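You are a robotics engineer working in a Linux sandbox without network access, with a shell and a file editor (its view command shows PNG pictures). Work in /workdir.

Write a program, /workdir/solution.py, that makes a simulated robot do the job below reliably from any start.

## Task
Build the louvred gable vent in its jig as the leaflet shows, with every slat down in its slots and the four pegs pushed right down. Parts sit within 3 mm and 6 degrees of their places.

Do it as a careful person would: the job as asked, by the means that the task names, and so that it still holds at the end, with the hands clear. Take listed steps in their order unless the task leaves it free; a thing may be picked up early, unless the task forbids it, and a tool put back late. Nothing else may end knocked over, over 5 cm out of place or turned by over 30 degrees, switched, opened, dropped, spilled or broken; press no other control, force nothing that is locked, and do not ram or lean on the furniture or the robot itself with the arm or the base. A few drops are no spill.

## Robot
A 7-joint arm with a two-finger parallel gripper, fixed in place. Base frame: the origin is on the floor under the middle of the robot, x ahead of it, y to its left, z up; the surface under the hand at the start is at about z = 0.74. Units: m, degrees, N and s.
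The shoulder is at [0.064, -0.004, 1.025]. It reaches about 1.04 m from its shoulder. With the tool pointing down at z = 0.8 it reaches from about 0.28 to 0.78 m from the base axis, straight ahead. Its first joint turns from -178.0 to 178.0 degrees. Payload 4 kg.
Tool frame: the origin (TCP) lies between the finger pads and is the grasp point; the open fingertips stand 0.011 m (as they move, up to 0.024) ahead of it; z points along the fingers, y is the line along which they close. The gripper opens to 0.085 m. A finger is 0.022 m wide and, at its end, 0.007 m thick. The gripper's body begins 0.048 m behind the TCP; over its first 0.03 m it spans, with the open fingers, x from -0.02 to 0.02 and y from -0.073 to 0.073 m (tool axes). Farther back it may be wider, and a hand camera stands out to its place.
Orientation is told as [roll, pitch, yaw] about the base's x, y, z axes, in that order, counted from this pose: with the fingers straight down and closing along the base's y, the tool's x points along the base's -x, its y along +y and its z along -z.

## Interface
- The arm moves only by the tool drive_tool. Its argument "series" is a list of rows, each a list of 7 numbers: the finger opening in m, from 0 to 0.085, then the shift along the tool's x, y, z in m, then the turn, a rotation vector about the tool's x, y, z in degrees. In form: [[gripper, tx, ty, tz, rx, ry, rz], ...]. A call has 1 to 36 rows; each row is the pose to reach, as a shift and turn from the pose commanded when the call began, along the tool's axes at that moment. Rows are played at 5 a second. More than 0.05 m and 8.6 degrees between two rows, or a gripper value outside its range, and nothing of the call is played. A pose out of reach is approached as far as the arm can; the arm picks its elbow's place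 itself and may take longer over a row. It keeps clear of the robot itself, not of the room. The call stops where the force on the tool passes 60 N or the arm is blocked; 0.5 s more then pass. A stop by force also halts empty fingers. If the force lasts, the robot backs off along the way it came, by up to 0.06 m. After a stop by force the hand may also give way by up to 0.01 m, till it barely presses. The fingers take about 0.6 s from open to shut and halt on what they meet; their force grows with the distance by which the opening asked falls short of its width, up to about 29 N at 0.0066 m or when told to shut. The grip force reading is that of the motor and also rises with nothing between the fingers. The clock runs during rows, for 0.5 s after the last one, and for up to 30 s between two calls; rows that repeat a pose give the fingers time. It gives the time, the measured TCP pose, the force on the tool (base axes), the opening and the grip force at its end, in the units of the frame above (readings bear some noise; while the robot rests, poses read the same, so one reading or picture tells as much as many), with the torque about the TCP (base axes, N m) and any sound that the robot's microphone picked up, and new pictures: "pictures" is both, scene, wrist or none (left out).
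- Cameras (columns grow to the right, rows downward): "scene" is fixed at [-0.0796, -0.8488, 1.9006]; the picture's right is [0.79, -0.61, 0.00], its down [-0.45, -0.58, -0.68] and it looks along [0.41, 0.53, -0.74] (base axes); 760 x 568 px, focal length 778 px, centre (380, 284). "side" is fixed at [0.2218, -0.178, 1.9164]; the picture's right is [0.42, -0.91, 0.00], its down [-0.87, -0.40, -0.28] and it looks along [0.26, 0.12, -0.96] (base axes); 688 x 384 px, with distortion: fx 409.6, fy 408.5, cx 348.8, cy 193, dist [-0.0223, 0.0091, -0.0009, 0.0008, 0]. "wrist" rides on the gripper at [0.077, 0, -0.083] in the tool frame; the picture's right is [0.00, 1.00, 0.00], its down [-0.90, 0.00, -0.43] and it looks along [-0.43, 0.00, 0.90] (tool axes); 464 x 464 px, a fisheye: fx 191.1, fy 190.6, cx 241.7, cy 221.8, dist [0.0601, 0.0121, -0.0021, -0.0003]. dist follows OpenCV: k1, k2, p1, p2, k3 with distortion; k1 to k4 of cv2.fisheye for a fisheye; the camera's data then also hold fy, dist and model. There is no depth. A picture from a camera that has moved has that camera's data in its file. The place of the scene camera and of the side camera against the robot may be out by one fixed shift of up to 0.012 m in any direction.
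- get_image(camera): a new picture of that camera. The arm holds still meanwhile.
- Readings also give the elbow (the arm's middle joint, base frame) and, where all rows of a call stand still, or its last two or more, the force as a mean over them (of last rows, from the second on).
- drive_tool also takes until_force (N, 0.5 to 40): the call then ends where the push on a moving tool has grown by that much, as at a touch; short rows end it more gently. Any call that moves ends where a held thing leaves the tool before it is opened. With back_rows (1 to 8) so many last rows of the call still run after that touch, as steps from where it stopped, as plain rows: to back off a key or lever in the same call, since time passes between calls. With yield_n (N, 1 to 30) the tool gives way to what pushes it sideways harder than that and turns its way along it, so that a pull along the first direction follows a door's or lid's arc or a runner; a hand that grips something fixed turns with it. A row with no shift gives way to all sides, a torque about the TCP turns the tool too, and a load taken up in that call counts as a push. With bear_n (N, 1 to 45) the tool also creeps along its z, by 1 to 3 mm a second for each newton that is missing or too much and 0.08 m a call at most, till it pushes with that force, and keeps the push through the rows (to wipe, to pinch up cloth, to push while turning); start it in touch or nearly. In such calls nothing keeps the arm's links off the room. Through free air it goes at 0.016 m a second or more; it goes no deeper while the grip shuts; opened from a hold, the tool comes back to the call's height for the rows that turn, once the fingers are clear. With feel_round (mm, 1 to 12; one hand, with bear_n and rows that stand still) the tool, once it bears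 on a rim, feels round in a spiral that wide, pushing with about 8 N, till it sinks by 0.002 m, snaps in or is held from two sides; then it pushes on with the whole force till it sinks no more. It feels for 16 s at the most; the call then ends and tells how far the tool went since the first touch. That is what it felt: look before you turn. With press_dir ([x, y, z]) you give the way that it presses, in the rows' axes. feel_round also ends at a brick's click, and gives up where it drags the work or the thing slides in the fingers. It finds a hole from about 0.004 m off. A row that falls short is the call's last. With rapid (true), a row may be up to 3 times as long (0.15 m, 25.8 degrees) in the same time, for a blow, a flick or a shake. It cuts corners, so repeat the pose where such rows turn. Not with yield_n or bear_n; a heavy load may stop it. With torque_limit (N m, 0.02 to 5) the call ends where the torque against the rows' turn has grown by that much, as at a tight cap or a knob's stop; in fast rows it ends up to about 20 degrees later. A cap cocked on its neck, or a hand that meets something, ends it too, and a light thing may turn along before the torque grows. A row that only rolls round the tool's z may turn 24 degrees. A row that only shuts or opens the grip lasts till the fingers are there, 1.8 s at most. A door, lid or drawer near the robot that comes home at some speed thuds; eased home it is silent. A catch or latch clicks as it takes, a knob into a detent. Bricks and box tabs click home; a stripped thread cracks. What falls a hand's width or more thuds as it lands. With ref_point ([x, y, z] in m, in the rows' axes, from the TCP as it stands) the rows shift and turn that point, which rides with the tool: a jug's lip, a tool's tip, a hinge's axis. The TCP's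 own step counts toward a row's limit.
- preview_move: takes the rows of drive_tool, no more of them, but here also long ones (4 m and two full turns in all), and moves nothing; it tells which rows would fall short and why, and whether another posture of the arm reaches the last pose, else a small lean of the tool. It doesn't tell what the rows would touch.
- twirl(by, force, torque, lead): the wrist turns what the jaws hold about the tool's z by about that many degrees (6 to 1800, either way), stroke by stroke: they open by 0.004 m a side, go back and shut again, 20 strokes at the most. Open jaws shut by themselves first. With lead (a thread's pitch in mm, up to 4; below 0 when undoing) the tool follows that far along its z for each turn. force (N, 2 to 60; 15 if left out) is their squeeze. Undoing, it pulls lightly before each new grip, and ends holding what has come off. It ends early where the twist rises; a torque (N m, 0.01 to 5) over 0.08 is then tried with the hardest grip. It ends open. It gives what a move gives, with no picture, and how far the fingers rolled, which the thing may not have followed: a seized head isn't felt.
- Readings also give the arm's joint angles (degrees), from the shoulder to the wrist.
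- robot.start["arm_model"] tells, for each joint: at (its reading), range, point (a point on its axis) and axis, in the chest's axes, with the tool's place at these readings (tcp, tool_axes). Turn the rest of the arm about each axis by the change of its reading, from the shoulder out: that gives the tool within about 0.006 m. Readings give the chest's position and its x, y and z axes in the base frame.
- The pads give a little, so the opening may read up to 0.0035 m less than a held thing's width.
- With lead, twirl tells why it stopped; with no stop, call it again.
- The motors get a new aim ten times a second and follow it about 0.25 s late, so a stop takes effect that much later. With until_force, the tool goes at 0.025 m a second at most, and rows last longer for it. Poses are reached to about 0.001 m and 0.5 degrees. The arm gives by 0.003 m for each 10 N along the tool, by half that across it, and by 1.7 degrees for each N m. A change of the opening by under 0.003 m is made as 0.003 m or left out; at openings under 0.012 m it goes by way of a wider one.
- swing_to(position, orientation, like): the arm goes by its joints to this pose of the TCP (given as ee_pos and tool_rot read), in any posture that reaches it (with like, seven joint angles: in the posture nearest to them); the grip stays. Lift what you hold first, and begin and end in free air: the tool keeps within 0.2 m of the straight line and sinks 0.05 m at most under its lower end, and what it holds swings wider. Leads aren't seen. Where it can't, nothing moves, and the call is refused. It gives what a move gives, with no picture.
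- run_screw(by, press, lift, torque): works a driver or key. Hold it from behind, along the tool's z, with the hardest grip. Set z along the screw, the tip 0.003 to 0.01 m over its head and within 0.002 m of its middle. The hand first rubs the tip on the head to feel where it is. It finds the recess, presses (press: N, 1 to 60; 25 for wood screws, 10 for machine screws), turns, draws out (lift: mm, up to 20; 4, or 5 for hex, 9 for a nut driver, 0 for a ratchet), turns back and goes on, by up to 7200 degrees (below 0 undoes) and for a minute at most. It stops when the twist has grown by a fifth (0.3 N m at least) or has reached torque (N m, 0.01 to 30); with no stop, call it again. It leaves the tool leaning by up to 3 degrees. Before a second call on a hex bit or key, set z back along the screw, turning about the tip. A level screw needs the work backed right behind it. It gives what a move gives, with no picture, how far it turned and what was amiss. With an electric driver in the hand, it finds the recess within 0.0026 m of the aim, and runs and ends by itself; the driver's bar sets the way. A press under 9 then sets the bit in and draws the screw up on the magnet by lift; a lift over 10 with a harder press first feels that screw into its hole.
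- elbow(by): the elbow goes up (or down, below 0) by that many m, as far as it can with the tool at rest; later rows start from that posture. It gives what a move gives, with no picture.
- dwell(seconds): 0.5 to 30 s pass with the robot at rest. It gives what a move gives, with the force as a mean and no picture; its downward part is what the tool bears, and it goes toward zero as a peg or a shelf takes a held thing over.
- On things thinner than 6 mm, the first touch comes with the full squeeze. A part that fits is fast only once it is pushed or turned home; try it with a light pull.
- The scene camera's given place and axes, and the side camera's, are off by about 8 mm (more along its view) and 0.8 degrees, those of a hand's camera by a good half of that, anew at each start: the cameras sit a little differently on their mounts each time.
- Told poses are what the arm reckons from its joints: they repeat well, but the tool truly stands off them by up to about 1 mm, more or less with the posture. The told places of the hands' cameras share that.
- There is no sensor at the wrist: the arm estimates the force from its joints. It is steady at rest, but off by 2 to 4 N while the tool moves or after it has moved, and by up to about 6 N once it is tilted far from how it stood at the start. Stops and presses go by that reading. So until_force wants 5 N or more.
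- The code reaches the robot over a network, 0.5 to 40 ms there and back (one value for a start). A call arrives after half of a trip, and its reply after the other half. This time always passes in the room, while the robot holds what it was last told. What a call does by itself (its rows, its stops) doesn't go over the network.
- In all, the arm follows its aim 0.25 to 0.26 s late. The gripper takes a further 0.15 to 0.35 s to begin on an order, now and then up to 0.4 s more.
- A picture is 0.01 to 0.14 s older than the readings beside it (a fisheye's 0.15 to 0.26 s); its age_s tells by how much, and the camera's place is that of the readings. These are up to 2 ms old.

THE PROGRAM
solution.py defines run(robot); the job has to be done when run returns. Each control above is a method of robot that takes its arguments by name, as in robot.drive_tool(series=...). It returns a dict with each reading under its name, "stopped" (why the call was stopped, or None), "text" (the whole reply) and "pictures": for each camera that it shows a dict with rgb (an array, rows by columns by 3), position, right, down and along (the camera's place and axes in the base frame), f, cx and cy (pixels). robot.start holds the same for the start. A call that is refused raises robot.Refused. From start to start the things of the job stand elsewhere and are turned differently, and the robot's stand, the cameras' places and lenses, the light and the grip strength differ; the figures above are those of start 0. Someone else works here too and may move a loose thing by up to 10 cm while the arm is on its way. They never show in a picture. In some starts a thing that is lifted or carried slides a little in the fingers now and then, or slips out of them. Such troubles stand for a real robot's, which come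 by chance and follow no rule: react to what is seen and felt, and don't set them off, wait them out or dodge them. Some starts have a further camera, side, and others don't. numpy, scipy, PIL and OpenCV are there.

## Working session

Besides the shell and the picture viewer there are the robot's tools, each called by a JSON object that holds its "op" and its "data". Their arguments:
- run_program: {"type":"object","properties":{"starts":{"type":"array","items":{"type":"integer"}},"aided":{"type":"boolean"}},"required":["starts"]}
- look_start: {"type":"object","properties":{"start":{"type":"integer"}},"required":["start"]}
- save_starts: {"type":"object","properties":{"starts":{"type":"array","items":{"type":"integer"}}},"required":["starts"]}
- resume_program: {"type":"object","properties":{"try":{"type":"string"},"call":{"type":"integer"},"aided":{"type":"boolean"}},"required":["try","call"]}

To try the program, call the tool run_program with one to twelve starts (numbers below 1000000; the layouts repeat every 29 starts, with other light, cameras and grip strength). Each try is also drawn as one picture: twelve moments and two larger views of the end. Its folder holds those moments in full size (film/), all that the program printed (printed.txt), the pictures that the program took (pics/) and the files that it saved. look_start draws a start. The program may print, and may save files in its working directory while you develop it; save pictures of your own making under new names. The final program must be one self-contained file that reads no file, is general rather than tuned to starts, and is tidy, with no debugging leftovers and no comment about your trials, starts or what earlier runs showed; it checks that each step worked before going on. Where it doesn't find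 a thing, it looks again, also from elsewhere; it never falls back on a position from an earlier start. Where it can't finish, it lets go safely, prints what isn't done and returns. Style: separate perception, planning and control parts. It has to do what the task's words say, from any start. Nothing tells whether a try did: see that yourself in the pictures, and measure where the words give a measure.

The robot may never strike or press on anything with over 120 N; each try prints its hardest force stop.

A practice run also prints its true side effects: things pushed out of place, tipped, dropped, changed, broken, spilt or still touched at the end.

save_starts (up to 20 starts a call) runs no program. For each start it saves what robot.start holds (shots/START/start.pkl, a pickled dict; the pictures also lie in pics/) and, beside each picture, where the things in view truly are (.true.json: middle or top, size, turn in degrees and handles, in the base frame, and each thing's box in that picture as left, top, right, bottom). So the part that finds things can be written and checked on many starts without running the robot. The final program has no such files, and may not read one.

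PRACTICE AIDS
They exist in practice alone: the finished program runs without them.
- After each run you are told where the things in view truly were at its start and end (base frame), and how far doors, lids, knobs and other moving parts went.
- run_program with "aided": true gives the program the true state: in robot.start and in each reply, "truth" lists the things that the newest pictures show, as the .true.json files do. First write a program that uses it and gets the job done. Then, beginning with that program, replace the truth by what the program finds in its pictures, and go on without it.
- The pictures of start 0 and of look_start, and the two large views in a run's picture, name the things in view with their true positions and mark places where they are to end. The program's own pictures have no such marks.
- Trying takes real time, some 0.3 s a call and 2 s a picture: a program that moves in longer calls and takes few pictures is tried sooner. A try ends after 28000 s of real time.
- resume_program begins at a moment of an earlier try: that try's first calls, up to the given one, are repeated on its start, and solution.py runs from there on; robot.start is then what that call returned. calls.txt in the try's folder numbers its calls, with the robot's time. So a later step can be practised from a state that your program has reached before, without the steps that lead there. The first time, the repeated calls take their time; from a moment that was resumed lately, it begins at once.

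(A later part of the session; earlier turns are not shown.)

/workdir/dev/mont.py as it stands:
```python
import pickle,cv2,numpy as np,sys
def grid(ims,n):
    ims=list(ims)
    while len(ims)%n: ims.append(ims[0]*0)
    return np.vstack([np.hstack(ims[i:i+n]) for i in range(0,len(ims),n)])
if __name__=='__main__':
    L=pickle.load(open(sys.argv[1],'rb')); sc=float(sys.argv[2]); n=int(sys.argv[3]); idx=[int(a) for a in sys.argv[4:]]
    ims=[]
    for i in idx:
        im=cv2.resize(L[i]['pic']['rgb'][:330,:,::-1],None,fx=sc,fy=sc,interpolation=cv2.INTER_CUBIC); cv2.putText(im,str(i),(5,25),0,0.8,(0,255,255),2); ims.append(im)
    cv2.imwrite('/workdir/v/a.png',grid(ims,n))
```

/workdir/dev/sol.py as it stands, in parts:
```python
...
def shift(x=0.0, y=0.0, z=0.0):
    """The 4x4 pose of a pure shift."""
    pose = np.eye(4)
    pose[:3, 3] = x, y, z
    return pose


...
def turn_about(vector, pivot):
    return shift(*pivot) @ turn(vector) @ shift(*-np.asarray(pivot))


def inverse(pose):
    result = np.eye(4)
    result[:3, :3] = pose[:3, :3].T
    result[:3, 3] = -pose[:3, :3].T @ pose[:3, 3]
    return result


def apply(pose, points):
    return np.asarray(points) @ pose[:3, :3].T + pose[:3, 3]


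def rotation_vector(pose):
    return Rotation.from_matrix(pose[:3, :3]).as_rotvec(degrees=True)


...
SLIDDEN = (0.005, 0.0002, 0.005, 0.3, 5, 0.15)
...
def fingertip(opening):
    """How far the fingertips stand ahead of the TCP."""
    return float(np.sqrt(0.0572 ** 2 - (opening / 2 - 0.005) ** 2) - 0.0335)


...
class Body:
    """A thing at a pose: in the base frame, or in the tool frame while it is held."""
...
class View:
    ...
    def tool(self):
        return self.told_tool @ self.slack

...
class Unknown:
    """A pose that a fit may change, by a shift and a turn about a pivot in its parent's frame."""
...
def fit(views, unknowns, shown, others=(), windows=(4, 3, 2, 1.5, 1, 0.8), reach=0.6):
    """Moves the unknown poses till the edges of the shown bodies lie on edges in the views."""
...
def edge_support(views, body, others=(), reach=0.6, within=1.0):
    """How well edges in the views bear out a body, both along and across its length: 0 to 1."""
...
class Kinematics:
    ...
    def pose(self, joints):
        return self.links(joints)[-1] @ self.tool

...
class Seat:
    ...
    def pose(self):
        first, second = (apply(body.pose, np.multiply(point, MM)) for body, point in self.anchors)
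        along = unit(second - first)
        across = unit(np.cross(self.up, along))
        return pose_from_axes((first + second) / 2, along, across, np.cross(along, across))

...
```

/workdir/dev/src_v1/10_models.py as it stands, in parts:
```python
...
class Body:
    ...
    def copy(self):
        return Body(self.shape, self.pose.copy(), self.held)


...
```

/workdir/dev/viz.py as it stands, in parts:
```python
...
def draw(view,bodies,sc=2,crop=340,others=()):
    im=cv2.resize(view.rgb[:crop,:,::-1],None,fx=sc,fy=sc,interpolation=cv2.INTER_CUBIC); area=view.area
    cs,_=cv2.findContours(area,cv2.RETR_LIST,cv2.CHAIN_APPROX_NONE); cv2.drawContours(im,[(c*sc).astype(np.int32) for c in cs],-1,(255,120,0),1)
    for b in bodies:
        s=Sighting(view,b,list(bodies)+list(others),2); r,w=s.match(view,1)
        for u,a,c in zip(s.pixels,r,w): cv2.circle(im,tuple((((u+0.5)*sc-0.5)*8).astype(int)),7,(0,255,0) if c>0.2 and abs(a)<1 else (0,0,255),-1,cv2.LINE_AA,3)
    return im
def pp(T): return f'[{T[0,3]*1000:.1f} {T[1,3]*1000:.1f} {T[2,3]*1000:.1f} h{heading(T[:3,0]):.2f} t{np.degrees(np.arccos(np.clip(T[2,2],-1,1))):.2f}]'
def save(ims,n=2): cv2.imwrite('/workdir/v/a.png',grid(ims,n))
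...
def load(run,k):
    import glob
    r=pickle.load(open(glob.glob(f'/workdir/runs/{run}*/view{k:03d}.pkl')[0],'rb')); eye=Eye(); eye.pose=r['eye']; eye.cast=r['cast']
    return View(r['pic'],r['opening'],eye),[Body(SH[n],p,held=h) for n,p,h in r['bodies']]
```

View /workdir/runs/014_start208/film.png

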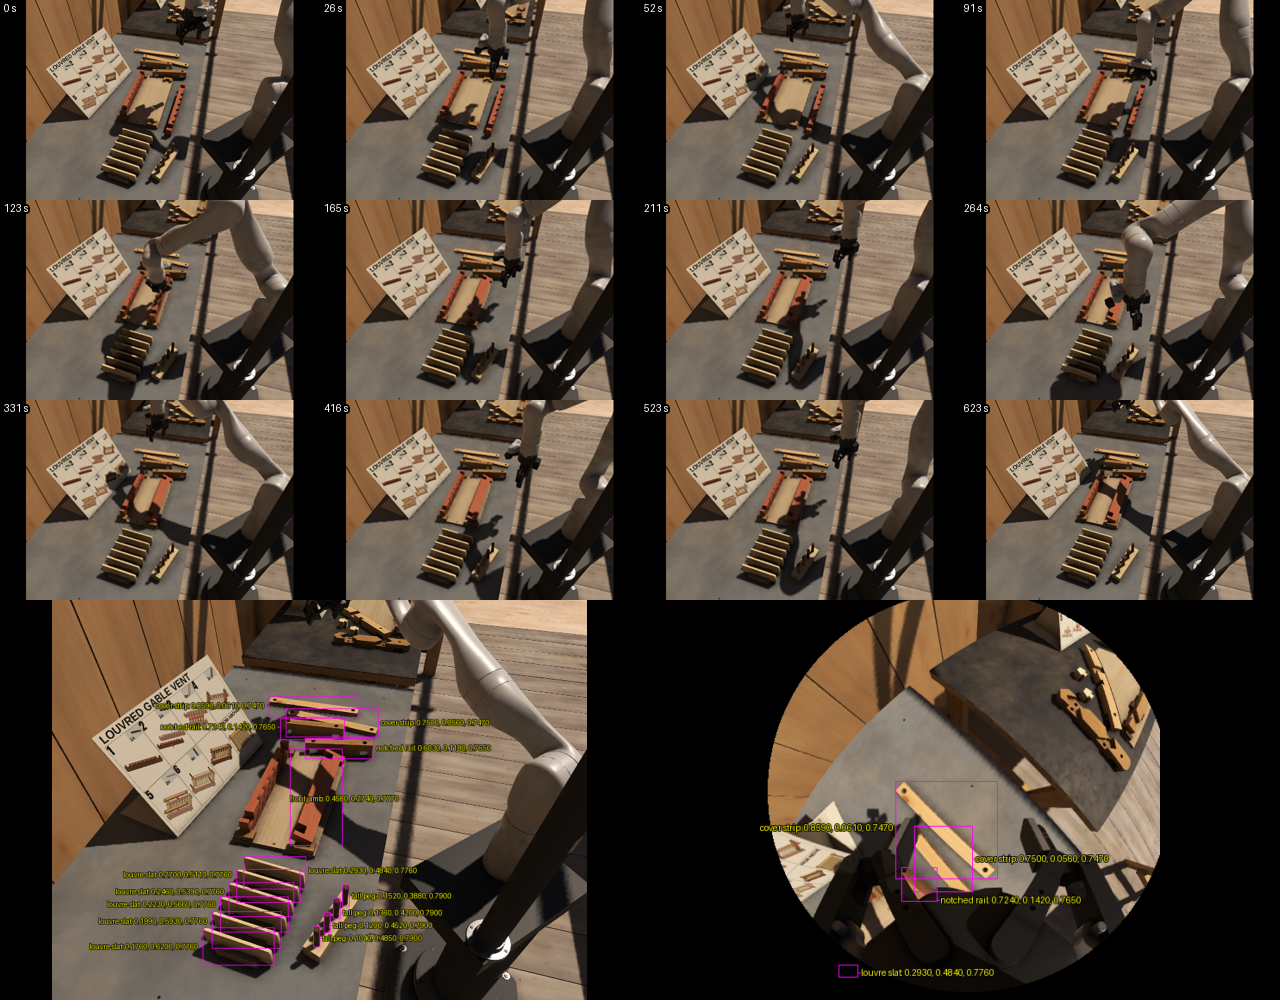

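```bash
cd /workdir/dev; cat show.py viz.py; python3 show.py 014_start208 1.5 3 1 17 18 19 20 21 22; sed -n 38,62p ../runs/014_start208/trace.txt | cut -c1-520
```

```text
from viz import *
import sys
run,sc,n,over=sys.argv[1],float(sys.argv[2]),int(sys.argv[3]),int(sys.argv[4]); ims=[]
for k in map(int,sys.argv[5:]):
    v,B=load(run,k); im=draw(v,B if over else [],sc,330); cv2.putText(im,str(k),(5,25),0,0.8,(0,255,255),2); ims.append(im)
save(ims,n)
from sol import *
import pickle
from mont import grid
np.set_printoptions(suppress=True,precision=2,linewidth=170)
def draw(view,bodies,sc=2,crop=340,others=()):
    im=cv2.resize(view.rgb[:crop,:,::-1],None,fx=sc,fy=sc,interpolation=cv2.INTER_CUBIC); area=view.area
    cs,_=cv2.findContours(area,cv2.RETR_LIST,cv2.CHAIN_APPROX_NONE); cv2.drawContours(im,[(c*sc).astype(np.int32) for c in cs],-1,(255,120,0),1)
    for b in bodies:
        s=Sighting(view,b,list(bodies)+list(others),2); r,w=s.match(view,1)
        for u,a,c in zip(s.pixels,r,w): cv2.circle(im,tuple((((u+0.5)*sc-0.5)*8).astype(int)),7,(0,255,0) if c>0.2 and abs(a)<1 else (0,0,255),-1,cv2.LINE_AA,3)
    return im
def pp(T): return f'[{T[0,3]*1000:.1f} {T[1,3]*1000:.1f} {T[2,3]*1000:.1f} h{heading(T[:3,0]):.2f} t{np.degrees(np.arccos(np.clip(T[2,2],-1,1))):.2f}]'
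def save(ims,n=2): cv2.imwrite('/workdir/v/a.png',grid(ims,n))
SH={s.name:s for s in (JIG,RAIL,STRIP,SLAT,PEG,BACK_JAMB,FRONT_JAMB,PEG_BLOCK,SLAT_RACK,LEAFLET)}
def load(run,k):
    import glob
    r=pickle.load(open(glob.glob(f'/workdir/runs/{run}*/view{k:03d}.pkl')[0],'rb')); eye=Eye(); eye.pose=r['eye']; eye.cast=r['cast']
    return View(r['pic'],r['opening'],eye),[Body(SH[n],p,held=h) for n,p,h in r['bodies']]
38 drive_tool {'series': ([0.0, 0.0, 0.0, 0.0, 0.0, 0.0, 0.0], 3)} -> clock: 99.5; ee_pos: [0.3596, 0.2269, 0.7933]; tool_rot: [0.1, 15.1, -46.5]; force: [-0.7, -0.2, 2.8]; mean force: [-1.58, 0.79, 3.44]; ft_torque: [0.01, -0.34, -0.17]; opening: 0.0241; grip_force: 33.2; joint angles: [3.3, 39.9, -31.4, 115.6, 9.1, 32.9, 96.6]; elbow: [0.3279, 0.0091, 1.3492]; joints allow a turn about the tool's z of: [340.0, -130.0]; chest position: [-0.0001, -0.0001, 1.0248]; chest axes: [[1.0, 0.0, 0.0], [0.0, 1.0, 0.0], [0.0
39 drive_tool {'series': ([0.0, 0.0, 0.0, 0.0, 0.0, 0.0, 0.0], 1), 'pictures': 'wrist'} -> clock: 100.2; ee_pos: [0.3597, 0.2269, 0.7933]; tool_rot: [0.2, 15.0, -46.6]; force: [1.3, -0.4, 1.7]; mean force: [0.03, -0.16, 1.03]; ft_torque: [0.44, 0.36, -0.16]; opening: 0.0241; grip_force: 32.9; joint angles: [3.3, 39.9, -31.4, 115.6, 9.1, 32.9, 96.6]; elbow: [0.327, 0.0091, 1.35]; joints allow a turn about the tool's z of: [340.0, -130.0]; chest position: [-0.0001, -0.0001, 1.0248]; chest axes: [[1.0, 0.0, 0.0], [0.0
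40 drive_tool {'series': ([0.0, 0.0078, 0.0001, -0.029, 0.0, 0.0, 0.0], 4), 'until_force': 20} -> clock: 102.0; ee_pos: [0.3592, 0.2263, 0.8231]; tool_rot: [0.2, 15.1, -46.6]; force: [0.0, 0.8, -2.6]; ft_torque: [0.08, -0.11, -0.29]; opening: 0.0241; grip_force: 33.2; joint angles: [1.5, 36.3, -33.8, 114.5, 7.4, 37.6, 97.0]; elbow: [0.307, 0.0001, 1.366]; joints allow a turn about the tool's z of: [340.0, -140.0]; chest position: [-0.0001, -0.0001, 1.0248]; chest axes: [[1.0, 0.0, 0.0], [0.0, 1.0, 0.0], [0.0, 0.0, 
41 drive_tool {'series': ([0.0, -0.0052, 0.0679, -0.0834, -29.7238, -12.7384, 141.7624], 33)} -> clock: 109.2; ee_pos: [0.4263, 0.2544, 0.9034]; tool_rot: [7.4, 6.5, 169.6]; force: [-1.1, 0.7, -0.3]; ft_torque: [0.02, -0.25, -0.23]; opening: 0.0241; grip_force: 32.6; joint angles: [48.8, 28.4, 10.9, 98.4, 5.6, 55.2, -53.2]; elbow: [0.1959, 0.148, 1.3943]; joints allow a turn about the tool's z of: [190.0, -280.0]; chest position: [-0.0001, -0.0001, 1.0248]; chest axes: [[1.0, 0.0, 0.0], [0.0, 1.0, 0.0], [0.0, 0.0, 
42 drive_tool {'series': ([0.0, 0.0103, -0.0285, 0.0574, 0.6246, 5.9942, 34.395], 9)} -> clock: 111.5; ee_pos: [0.4474, 0.2708, 0.8437]; tool_rot: [0.1, 15.0, 134.8]; force: [-1.4, 0.4, 1.2]; ft_torque: [0.09, -0.25, -0.26]; opening: 0.0241; grip_force: 32.7; joint angles: [58.6, 36.6, 21.3, 100.3, 3.5, 44.2, -89.0]; elbow: [0.1971, 0.2131, 1.3609]; joints allow a turn about the tool's z of: [140.0, -310.0]; chest position: [-0.0001, -0.0001, 1.0248]; chest axes: [[1.0, 0.0, 0.0], [0.0, 1.0, 0.0], [0.0, 0.0, 1.0]]
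43 drive_tool {'series': ([0.0, 0.0, 0.0, 0.0, 0.0, 0.0, 0.0], 1), 'pictures': 'wrist'} -> clock: 112.3; ee_pos: [0.4474, 0.2709, 0.844]; tool_rot: [0.1, 15.0, 134.9]; force: [-1.0, 0.4, 1.2]; mean force: [-1.15, 0.6, 1.09]; ft_torque: [0.12, -0.21, -0.25]; opening: 0.0241; grip_force: 32.4; joint angles: [58.6, 36.6, 21.3, 100.3, 3.5, 44.2, -89.0]; elbow: [0.1971, 0.2131, 1.3609]; joints allow a turn about the tool's z of: [140.0, -310.0]; chest position: [-0.0001, -0.0001, 1.0248]; chest axes: [[1.0, 0.0, 0.0], [
44 drive_tool {'series': ([0.0, -0.0011, -0.0001, 0.0074, -0.2255, 3.2558, 0.2811], 1)} -> clock: 113.4; ee_pos: [0.4471, 0.2723, 0.8375]; tool_rot: [0.5, 17.9, 135.0]; force: [-5.4, 2.5, 4.8]; ft_torque: [-0.04, -0.43, -0.05]; opening: 0.0241; grip_force: 33.0; joint angles: [61.8, 38.2, 23.3, 100.3, 5.4, 43.8, -92.1]; elbow: [0.189, 0.2279, 1.354]; joints allow a turn about the tool's z of: [140.0, -320.0]; chest position: [-0.0002, -0.0001, 1.0248]; chest axes: [[1.0, 0.0, 0.0001], [0.0, 1.0, 0.0], [-0.0001, 0.0
45 drive_tool {'series': ([0.0, 0.0, 0.0, 0.0, 0.0, 0.0, 0.0], 1), 'pictures': 'wrist'} -> clock: 114.1; ee_pos: [0.4471, 0.2723, 0.8375]; tool_rot: [0.4, 17.9, 135.0]; force: [-5.5, 2.4, 4.8]; mean force: [-5.43, 2.52, 4.86]; ft_torque: [-0.02, -0.43, -0.03]; opening: 0.0241; grip_force: 32.1; joint angles: [61.7, 38.2, 23.3, 100.3, 5.4, 43.8, -92.1]; elbow: [0.189, 0.2279, 1.354]; joints allow a turn about the tool's z of: [140.0, -320.0]; chest position: [-0.0002, -0.0001, 1.0248]; chest axes: [[1.0, 0.0, 0.0001
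46 drive_tool {'series': ([0.0, -0.0029, -0.0003, 0.0105, 0.2477, 3.1119, 0.6286], 4), 'until_force': 8} -> clock: 115.7; ee_pos: [0.4471, 0.2728, 0.8377]; tool_rot: [0.2, 19.3, 134.6]; force: [-1.1, 1.3, 0.6]; ft_torque: [-0.04, 0.04, -0.09]; opening: 0.0241; grip_force: 33.0; joint angles: [63.4, 38.6, 24.5, 100.5, 6.3, 43.6, -93.9]; elbow: [0.1843, 0.234, 1.352]; joints allow a turn about the tool's z of: [140.0, -320.0]; chest position: [-0.0001, -0.0001, 1.0248]; chest axes: [[1.0, 0.0, 0.0], [0.0, 1.0, 0.0], 
47 drive_tool {'series': ([0.0, -0.0008, -0.0002, 0.0041, 0.2477, 3.1119, 0.6286], 34)} -> clock: 123.0; ee_pos: [0.4464, 0.2746, 0.8371]; tool_rot: [-0.5, 22.6, 133.8]; force: [-7.5, 4.2, 11.5]; ft_torque: [0.17, 0.15, -0.24]; opening: 0.0241; grip_force: 33.1; joint angles: [67.3, 39.8, 27.1, 100.8, 8.2, 43.2, -97.8]; elbow: [0.1711, 0.248, 1.3462]; joints allow a turn about the tool's z of: [140.0, -320.0]; chest position: [-0.0003, -0.0001, 1.0248]; chest axes: [[1.0, 0.0, 0.0003], [0.0, 1.0, 0.0], [-0.0003, 0.
48 drive_tool {'series': ([0.0, 0.0008, 0.0, -0.0021, 0.0, 0.0, 0.0], 1)} -> clock: 123.8; ee_pos: [0.4461, 0.2743, 0.8372]; tool_rot: [-0.8, 22.5, 133.8]; force: [-5.9, 5.3, 5.2]; ft_torque: [0.31, 0.07, -0.24]; opening: 0.0241; grip_force: 33.1; joint angles: [67.4, 39.6, 27.2, 101.2, 8.3, 42.7, -98.0]; elbow: [0.1699, 0.248, 1.3469]; joints allow a turn about the tool's z of: [140.0, -320.0]; chest position: [-0.0002, -0.0, 1.0248]; chest axes: [[1.0, 0.0, 0.0001], [0.0, 1.0, -0.0001], [-0.0001, 0.0001, 1.0]]
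49 drive_tool {'series': ([0.0, 0.0, 0.0, 0.0, 0.0, 0.0, 0.0], 1), 'pictures': 'wrist'} -> clock: 124.5; ee_pos: [0.4461, 0.2743, 0.8372]; tool_rot: [-0.8, 22.5, 133.8]; force: [-5.7, 5.5, 5.3]; mean force: [-5.8, 5.41, 5.04]; ft_torque: [0.28, 0.1, -0.25]; opening: 0.0241; grip_force: 32.6; joint angles: [67.4, 39.6, 27.2, 101.2, 8.3, 42.7, -98.0]; elbow: [0.17, 0.2469, 1.347]; joints allow a turn about the tool's z of: [140.0, -320.0]; chest position: [-0.0002, -0.0, 1.0248]; chest axes: [[1.0, 0.0, 0.0001], [0.0
50 drive_tool {'series': ([0.0, -0.0022, 0.0009, 0.0162, -0.5854, 3.7545, -0.3597], 6), 'until_force': 8} -> clock: 126.0; ee_pos: [0.4465, 0.275, 0.8368]; tool_rot: [-0.8, 23.1, 133.9]; force: [0.4, 3.3, 2.6]; ft_torque: [-0.21, 0.15, -0.34]; opening: 0.0241; grip_force: 33.3; joint angles: [68.0, 40.0, 27.6, 101.1, 8.6, 42.7, -98.4]; elbow: [0.1678, 0.2501, 1.345]; joints allow a turn about the tool's z of: [140.0, -320.0]; chest position: [-0.0001, -0.0001, 1.0248]; chest axes: [[1.0, 0.0, 0.0], [0.0, 1.0, 0.0],
51 drive_tool {'series': ([0.0, 0.0018, 0.0007, 0.0063, -0.5756, 3.6919, -0.3537], 34)} -> clock: 133.4; ee_pos: [0.4466, 0.2762, 0.8367]; tool_rot: [0.1, 26.4, 134.7]; force: [-6.3, 6.7, 10.2]; ft_torque: [0.08, 0.05, -0.41]; opening: 0.0244; grip_force: 32.9; joint angles: [71.0, 41.7, 29.5, 100.3, 10.4, 44.0, -100.8]; elbow: [0.1581, 0.265, 1.3371]; joints allow a turn about the tool's z of: [140.0, -320.0]; chest position: [-0.0003, -0.0, 1.0248]; chest axes: [[1.0, 0.0, 0.0003], [0.0, 1.0, -0.0001], [-0.0003, 
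52 drive_tool {'series': ([0.0, -0.0006, 0.0, 0.0012, 0.0, 0.0, 0.0], 1)} -> clock: 134.1; ee_pos: [0.4468, 0.2763, 0.8366]; tool_rot: [0.1, 26.4, 134.8]; force: [-6.9, 6.4, 14.0]; ft_torque: [0.02, 0.1, -0.37]; opening: 0.0244; grip_force: 32.9; joint angles: [70.9, 41.7, 29.4, 100.2, 10.4, 44.0, -100.6]; elbow: [0.1581, 0.265, 1.3371]; joints allow a turn about the tool's z of: [140.0, -320.0]; chest position: [-0.0004, -0.0001, 1.0248]; chest axes: [[1.0, 0.0, 0.0003], [0.0, 1.0, 0.0], [-0.0003, 0.0, 1.0]]
53 drive_tool {'series': ([0.0, 0.0, 0.0, 0.0, 0.0, 0.0, 0.0], 1), 'pictures': 'wrist'} -> clock: 134.8; ee_pos: [0.4469, 0.2764, 0.8366]; tool_rot: [0.1, 26.4, 134.8]; force: [-6.8, 6.0, 14.2]; mean force: [-6.72, 6.21, 14.08]; ft_torque: [0.08, 0.12, -0.34]; opening: 0.0244; grip_force: 32.7; joint angles: [70.9, 41.7, 29.4, 100.2, 10.4, 44.0, -100.6]; elbow: [0.1581, 0.265, 1.3371]; joints allow a turn about the tool's z of: [140.0, -320.0]; chest position: [-0.0004, -0.0001, 1.0248]; chest axes: [[1.0, 0.0, 0.0
54 drive_tool {'series': ([0.0, 0.0001, 0.0033, 0.0006, 0.4959, 0.17, 0.3001], 2), 'until_force': 8} -> clock: 136.2; ee_pos: [0.4458, 0.2756, 0.8367]; tool_rot: [-1.1, 26.4, 134.3]; force: [-3.8, 8.3, 12.6]; ft_torque: [0.12, -0.03, -0.27]; opening: 0.0244; grip_force: 32.6; joint angles: [71.6, 41.2, 30.0, 101.6, 10.7, 42.3, -101.5]; elbow: [0.1541, 0.263, 1.3391]; joints allow a turn about the tool's z of: [140.0, -320.0]; chest position: [-0.0003, -0.0, 1.0248]; chest axes: [[1.0, 0.0, 0.0002], [0.0, 1.0, -0.00
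55 drive_tool {'series': ([0.0, -0.0018, 0.0, 0.0036, 0.0, -0.0, -0.0], 34)} -> clock: 143.5; ee_pos: [0.4465, 0.276, 0.836]; tool_rot: [-1.3, 26.5, 134.2]; force: [-5.9, 6.7, 17.6]; ft_torque: [0.29, -0.25, 0.06]; opening: 0.0244; grip_force: 32.8; joint angles: [71.7, 41.4, 30.1, 101.6, 10.7, 42.1, -101.6]; elbow: [0.1539, 0.2639, 1.3391]; joints allow a turn about the tool's z of: [140.0, -320.0]; chest position: [-0.0004, -0.0001, 1.0248]; chest axes: [[1.0, 0.0, 0.0003], [0.0, 1.0, 0.0], [-0.0003, 0.0, 1.0]]
56 drive_tool {'series': ([0.0, 0.0058, -0.0001, -0.0116, 0.0, 0.0, 0.0], 2)} -> clock: 144.5; ee_pos: [0.4449, 0.2729, 0.8401]; tool_rot: [-0.8, 26.5, 134.4]; force: [-5.5, 6.3, 0.6]; ft_torque: [0.13, -0.21, -0.2]; opening: 0.0244; grip_force: 32.9; joint angles: [71.7, 40.8, 30.2, 101.7, 10.8, 42.9, -101.2]; elbow: [0.1528, 0.261, 1.341]; joints allow a turn about the tool's z of: [140.0, -320.0]; chest position: [-0.0002, -0.0, 1.0248]; chest axes: [[1.0, 0.0, 0.0001], [0.0, 1.0, -0.0001], [-0.0001, 0.0001, 1.0
57 drive_tool {'series': ([0.0, 0.0, 0.0, 0.0, 0.0, 0.0, 0.0], 1), 'pictures': 'wrist'} -> clock: 145.2; ee_pos: [0.4449, 0.2729, 0.8402]; tool_rot: [-0.8, 26.5, 134.3]; force: [-5.6, 6.3, 0.6]; mean force: [-5.61, 6.23, 0.58]; ft_torque: [0.11, -0.22, -0.21]; opening: 0.0244; grip_force: 32.9; joint angles: [71.7, 40.8, 30.2, 101.7, 10.8, 42.9, -101.2]; elbow: [0.1528, 0.261, 1.341]; joints allow a turn about the tool's z of: [140.0, -320.0]; chest position: [-0.0002, -0.0, 1.0248]; chest axes: [[1.0, 0.0, 0.0001]
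58 drive_tool {'series': ([0.0, -0.0031, 0.0007, 0.0013, -0.952, 4.9114, 0.4227], 2), 'until_force': 8} -> clock: 146.5; ee_pos: [0.4451, 0.2694, 0.8373]; tool_rot: [0.0, 32.0, 133.1]; force: [-1.1, -0.5, 0.5]; ft_torque: [0.21, -0.21, -0.23]; opening: 0.0; grip_force: 26.5; joint angles: [76.1, 44.3, 33.6, 100.6, 12.8, 45.0, -106.2]; elbow: [0.137, 0.2859, 1.323]; joints allow a turn about the tool's z of: [130.0, -320.0]; chest position: [-0.0001, -0.0001, 1.0248]; chest axes: [[1.0, 0.0, 0.0], [0.0, 1.0, 0.0], [
59 drive_tool {'series': ([0.031, 0.0, 0.0, 0.0, 0.0, 0.0, 0.0], 3)} -> clock: 148.1; ee_pos: [0.445, 0.2695, 0.8372]; tool_rot: [0.0, 31.9, 133.2]; force: [-1.2, -0.3, 0.3]; mean force: [-1.13, -0.29, 0.51]; ft_torque: [0.19, -0.23, -0.25]; opening: 0.0308; grip_force: 0.1; joint angles: [76.1, 44.3, 33.5, 100.5, 12.8, 45.0, -106.2]; elbow: [0.137, 0.2859, 1.323]; joints allow a turn about the tool's z of: [130.0, -320.0]; chest position: [-0.0001, -0.0001, 1.0248]; chest axes: [[1.0, 0.0, 0.0], [0.0, 1.0, 0.0], [
60 drive_tool {'series': ([0.031, 0.0212, 0.0, -0.0339, 0.0, 0.0, 0.0], 5)} -> clock: 149.6; ee_pos: [0.4454, 0.2698, 0.8771]; tool_rot: [-0.1, 31.9, 133.2]; force: [-0.5, 0.7, -0.5]; ft_torque: [0.1, -0.26, -0.3]; opening: 0.0308; grip_force: 0.1; joint angles: [76.7, 40.1, 34.4, 98.9, 13.6, 50.2, -104.3]; elbow: [0.1291, 0.265, 1.3439]; joints allow a turn about the tool's z of: [140.0, -320.0]; chest position: [-0.0001, -0.0001, 1.0248]; chest axes: [[1.0, 0.0, 0.0], [0.0, 1.0, 0.0], [0.0, 0.0, 1.0]]
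61 drive_tool {'series': ([0.031, 0.0, 0.0, 0.0, 0.0, 0.0, 0.0], 1), 'pictures': 'wrist'} -> clock: 150.3; ee_pos: [0.4454, 0.2696, 0.8768]; tool_rot: [0.0, 31.9, 133.2]; force: [-0.6, 0.9, -0.4]; mean force: [-0.57, 0.79, -0.5]; ft_torque: [0.08, -0.26, -0.3]; opening: 0.0308; grip_force: 0.1; joint angles: [76.7, 40.1, 34.4, 98.9, 13.6, 50.2, -104.4]; elbow: [0.1291, 0.265, 1.3439]; joints allow a turn about the tool's z of: [140.0, -320.0]; chest position: [-0.0001, -0.0001, 1.0248]; chest axes: [[1.0, 0.0, 0.0]
62 drive_tool {'series': ([0.031, 0.047, 0.0181, 0.0069, 21.0766, -27.0804, -74.0107], 21)} -> clock: 155.1; ee_pos: [0.4616, 0.2259, 0.8958]; tool_rot: [-0.1, -0.1, -150.9]; force: [-1.1, 1.1, 1.1]; ft_torque: [-0.3, -0.13, -0.33]; opening: 0.0308; grip_force: 0.1; joint angles: [26.9, 29.7, -3.3, 96.5, 1.9, 53.9, -1.7]; elbow: [0.2479, 0.089, 1.3908]; joints allow a turn about the tool's z of: [230.0, -230.0]; chest position: [-0.0001, -0.0001, 1.0248]; chest axes: [[1.0, 0.0, 0.0], [0.0, 1.0, 0.0], [0.0, 0.0, 1.
```

View /workdir/v/a.png

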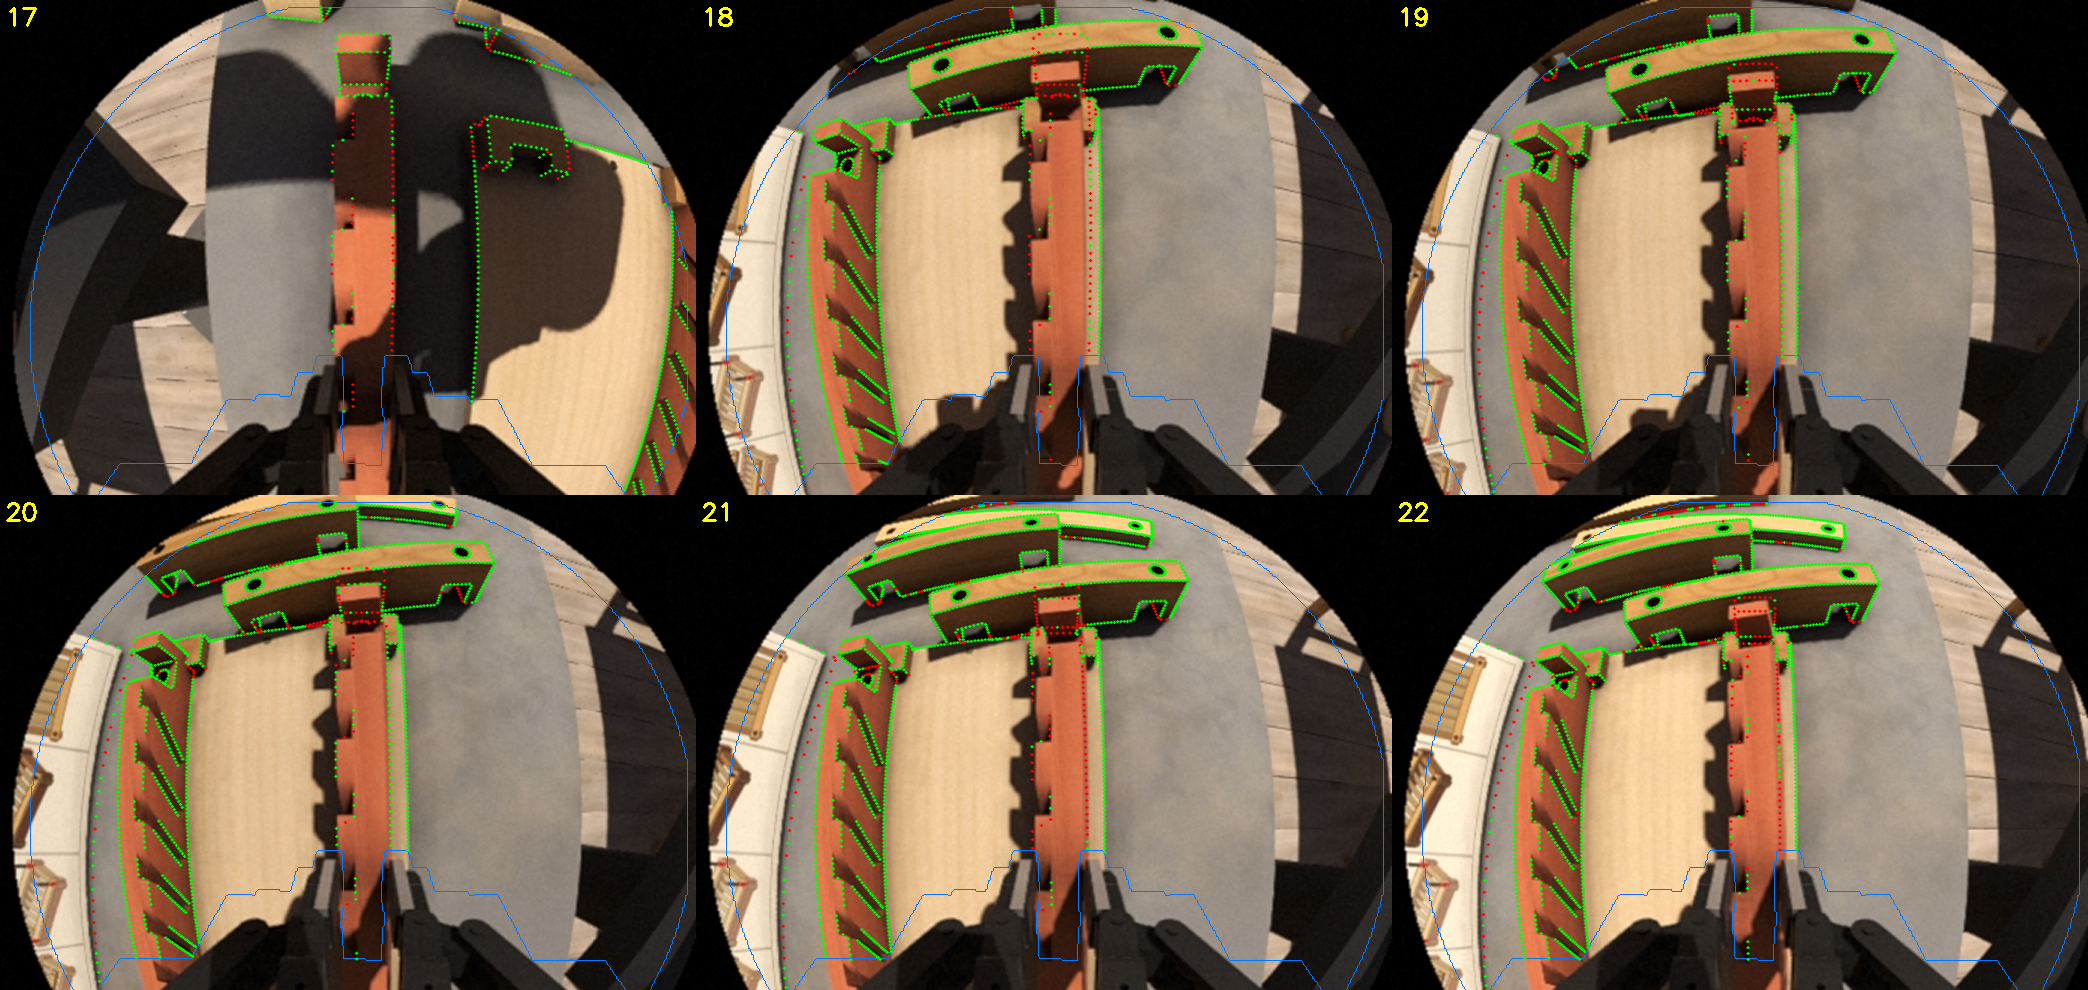

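```bash
cd /workdir/dev; cat > t30.py <<'E'
from viz import *
import sys
run='014_start208'
ims=[]
for k in (18,19,20,21,22):
    v,B=load(run,k); held=[b for b in B if b.held][0]; others=[b for b in B if not b.held]
    if k==18: first=held.pose.copy()
    pad=(0,0,fingertip(v.opening)-0.008); res=[]
    for drop in (0,0.005,0.01,0.015,0.02):
      for pitch in range(-10,25,2):
        start=shift(*-drop*v.tool[2,:3]*[1,0,1])@turn_about(pitch*Y,pad)@first
        body=Body(held.shape,start,held=True)
        fit([v],[Unknown(body,SLIDDEN,pivot=pad)],[body],others,(4,3,2,1.5,1))
        res.append((edge_support([v],body,others),drop,pitch,body.pose))
    res.sort(key=lambda r:-r[0]); print(k)
    for r in res[:6]:
        d=inverse(first)@r[3]; print('  %.3f'%r[0],r[1:3],d[:3,3]*1000,rotation_vector(d),pp(v.tool@r[3]), 'ends z',(apply(v.tool@r[3],[[-.164,0,-.025],[.164,0,-.025]])[:,2]-0.752)*1000)
    im=draw(v,[Body(held.shape,res[0][3],held=True)],3,330,others)[:,300*3//2:600*3//2+100]; ims.append(im)
save(ims,5)
E
OMP_NUM_THREADS=1 python3 t30.py; ls ../runs/014_start208/film
```

```text
18
  0.705 (0.005, -6) [-3.7  -0.01 -9.7 ] [0.06 3.2  0.47] [449.5 268.3 805.4 h-44.65 t3.06] ends z [37.23 19.71]
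  0.702 (0.01, -6) [-3.53 -0.01 -9.92] [0.09 3.26 0.47] [449.6 268.2 805.2 h-44.65 t3.13] ends z [37.19 19.3 ]
  0.701 (0, -8) [-3.48  0.02 -8.96] [0.12 3.63 0.47] [449.7 268.2 806.2 h-44.65 t3.50] ends z [39.22 19.2 ]
  0.691 (0.01, -4) [ -3.62  -0.01 -10.32] [0.07 2.92 0.46] [449.6 268.3 804.8 h-44.66 t2.79] ends z [35.82 19.85]
  0.685 (0.015, -4) [ -3.38  -0.03 -10.8 ] [0.01 2.91 0.44] [449.7 268.1 804.3 h-44.68 t2.77] ends z [35.28 19.43]
  0.685 (0.015, -2) [ -2.99  -0.04 -12.46] [-0.01  2.24  0.43] [450.0 267.8 802.7 h-44.70 t2.11] ends z [31.73 19.65]
19
  0.711 (0.01, -6) [-4.46 -0.03 -9.41] [0.08 5.87 0.46] [449.8 268.8 799.6 h-44.70 t2.88] ends z [30.85 14.45]
  0.703 (0.005, -8) [-4.45  0.01 -8.31] [0.15 6.37 0.47] [449.8 268.9 800.7 h-44.68 t3.37] ends z [33.4  14.13]
  0.702 (0.015, -6) [-4.56 -0.04 -9.61] [0.07 5.77 0.45] [449.8 268.9 799.4 h-44.71 t2.78] ends z [30.36 14.53]
  0.696 (0.015, -4) [-4.48 -0.04 -9.84] [0.07 5.66 0.45] [449.8 268.8 799.2 h-44.70 t2.67] ends z [29.83 14.6 ]
  0.687 (0.02, -2) [ -4.32  -0.04 -10.99] [0.03 5.3  0.42] [450.0 268.7 798.1 h-44.73 t2.31] ends z [27.63 14.51]
  0.686 (0.02, -4) [ -4.47  -0.04 -10.41] [0.03 5.48 0.42] [449.8 268.8 798.6 h-44.73 t2.50] ends z [28.74 14.56]
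20
  0.730 (0.02, -6) [-6.38 -0.04 -9.63] [0.13 9.96 0.34] [450.6 270.3 799.2 h-45.53 t2.49] ends z [28.76 15.61]
  0.705 (0.02, -8) [-6.36 -0.04 -9.27] [ 0.14 10.13  0.35] [450.6 270.3 799.5 h-45.51 t2.65] ends z [29.61 15.49]
  0.696 (0.015, -10) [-6.54 -0.06 -7.68] [ 0.19 10.68  0.39] [450.3 270.6 801.1 h-45.46 t3.18] ends z [32.74 15.48]
  0.674 (0, -10) [-2.71  0.05 -5.33] [0.48 8.65 0.64] [452.8 268.1 803.9 h-45.23 t1.62] ends z [29.71 24.14]
  0.671 (0.015, -8) [-6.55 -0.05 -7.98] [ 0.18 10.49  0.39] [450.3 270.6 800.8 h-45.47 t3.00] ends z [31.89 15.73]
  0.662 (0.01, -10) [-6.42 -0.05 -6.58] [ 0.22 11.12  0.41] [450.3 270.6 802.2 h-45.43 t3.61] ends z [35.11 15.35]
21
  0.839 (0.02, -10) [ -6.37   0.21 -21.86] [ 0.06 10.54  0.15] [454.3 269.0 787.0 h-45.03 t0.93] ends z [ 7.35 12.69]
  0.684 (0.015, -8) [-4.61 -0.55 -3.63] [-0.03 12.74 -0.08] [452.4 269.8 805.2 h-45.27 t1.27] ends z [31.87 24.61]
  0.673 (0.01, -10) [-4.52 -0.51 -2.23] [-0.   13.37 -0.09] [452.3 270.0 806.6 h-45.28 t1.90] ends z [35.07 24.2 ]
  0.638 (0.02, -6) [ -4.96   0.21 -24.19] [ 0.01  5.39 -0.02] [455.6 267.7 785.0 h-45.21 t6.08] ends z [-9.22 25.53]
  0.624 (0.015, -4) [ -3.9   -0.41 -13.87] [-0.07  4.22 -0.05] [454.4 268.0 795.3 h-45.24 t7.25] ends z [-2.17 39.25]
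  0.616 (0.015, -10) [-7.51 -0.55 -5.58] [-0.05 11.43 -0.1 ] [450.7 271.5 802.7 h-45.30 t0.08] ends z [25.62 25.88]
22
  0.585 (0.015, -10) [-5.55 -0.05 -1.51] [ 0.48 14.85  0.37] [450.1 267.9 810.9 h-44.80 t3.46] ends z [43.1  24.72]
  0.575 (0.005, 8) [  2.71  -0.12 -11.01] [  0.01 -10.12   0.05] [457.2 260.8 803.2 h-45.55 t21.77] ends z [-32.76  88.78]
  0.573 (0.02, -10) [-8.73  0.1  -6.96] [ 0.35 12.2   0.29] [448.9 269.5 804.9 h-44.94 t1.27] ends z [29.5  26.29]
  0.548 (0.02, -8) [-5.86  0.05 -6.34] [ 0.39 13.12  0.32] [450.7 267.5 806.1 h-44.90 t1.90] ends z [33.34 24.84]
  0.548 (0.02, -2) [ -3.86   0.21 -12.6 ] [0.33 6.18 0.32] [453.2 265.4 800.4 h-45.01 t5.57] ends z [ 7.88 39.07]
  0.539 (0.005, 4) [ 1.04 -0.23 -9.77] [-0.07 -6.37 -0.01] [455.8 262.0 804.1 h-45.54 t18.01] ends z [-22.34  79.  ]
00_0s.png
01_26s.png
02_52s.png
03_91s.png
04_123s.png
05_165s.png
06_211s.png
07_264s.png
08_331s.png
09_416s.png
10_523s.png
11_623s.png
```

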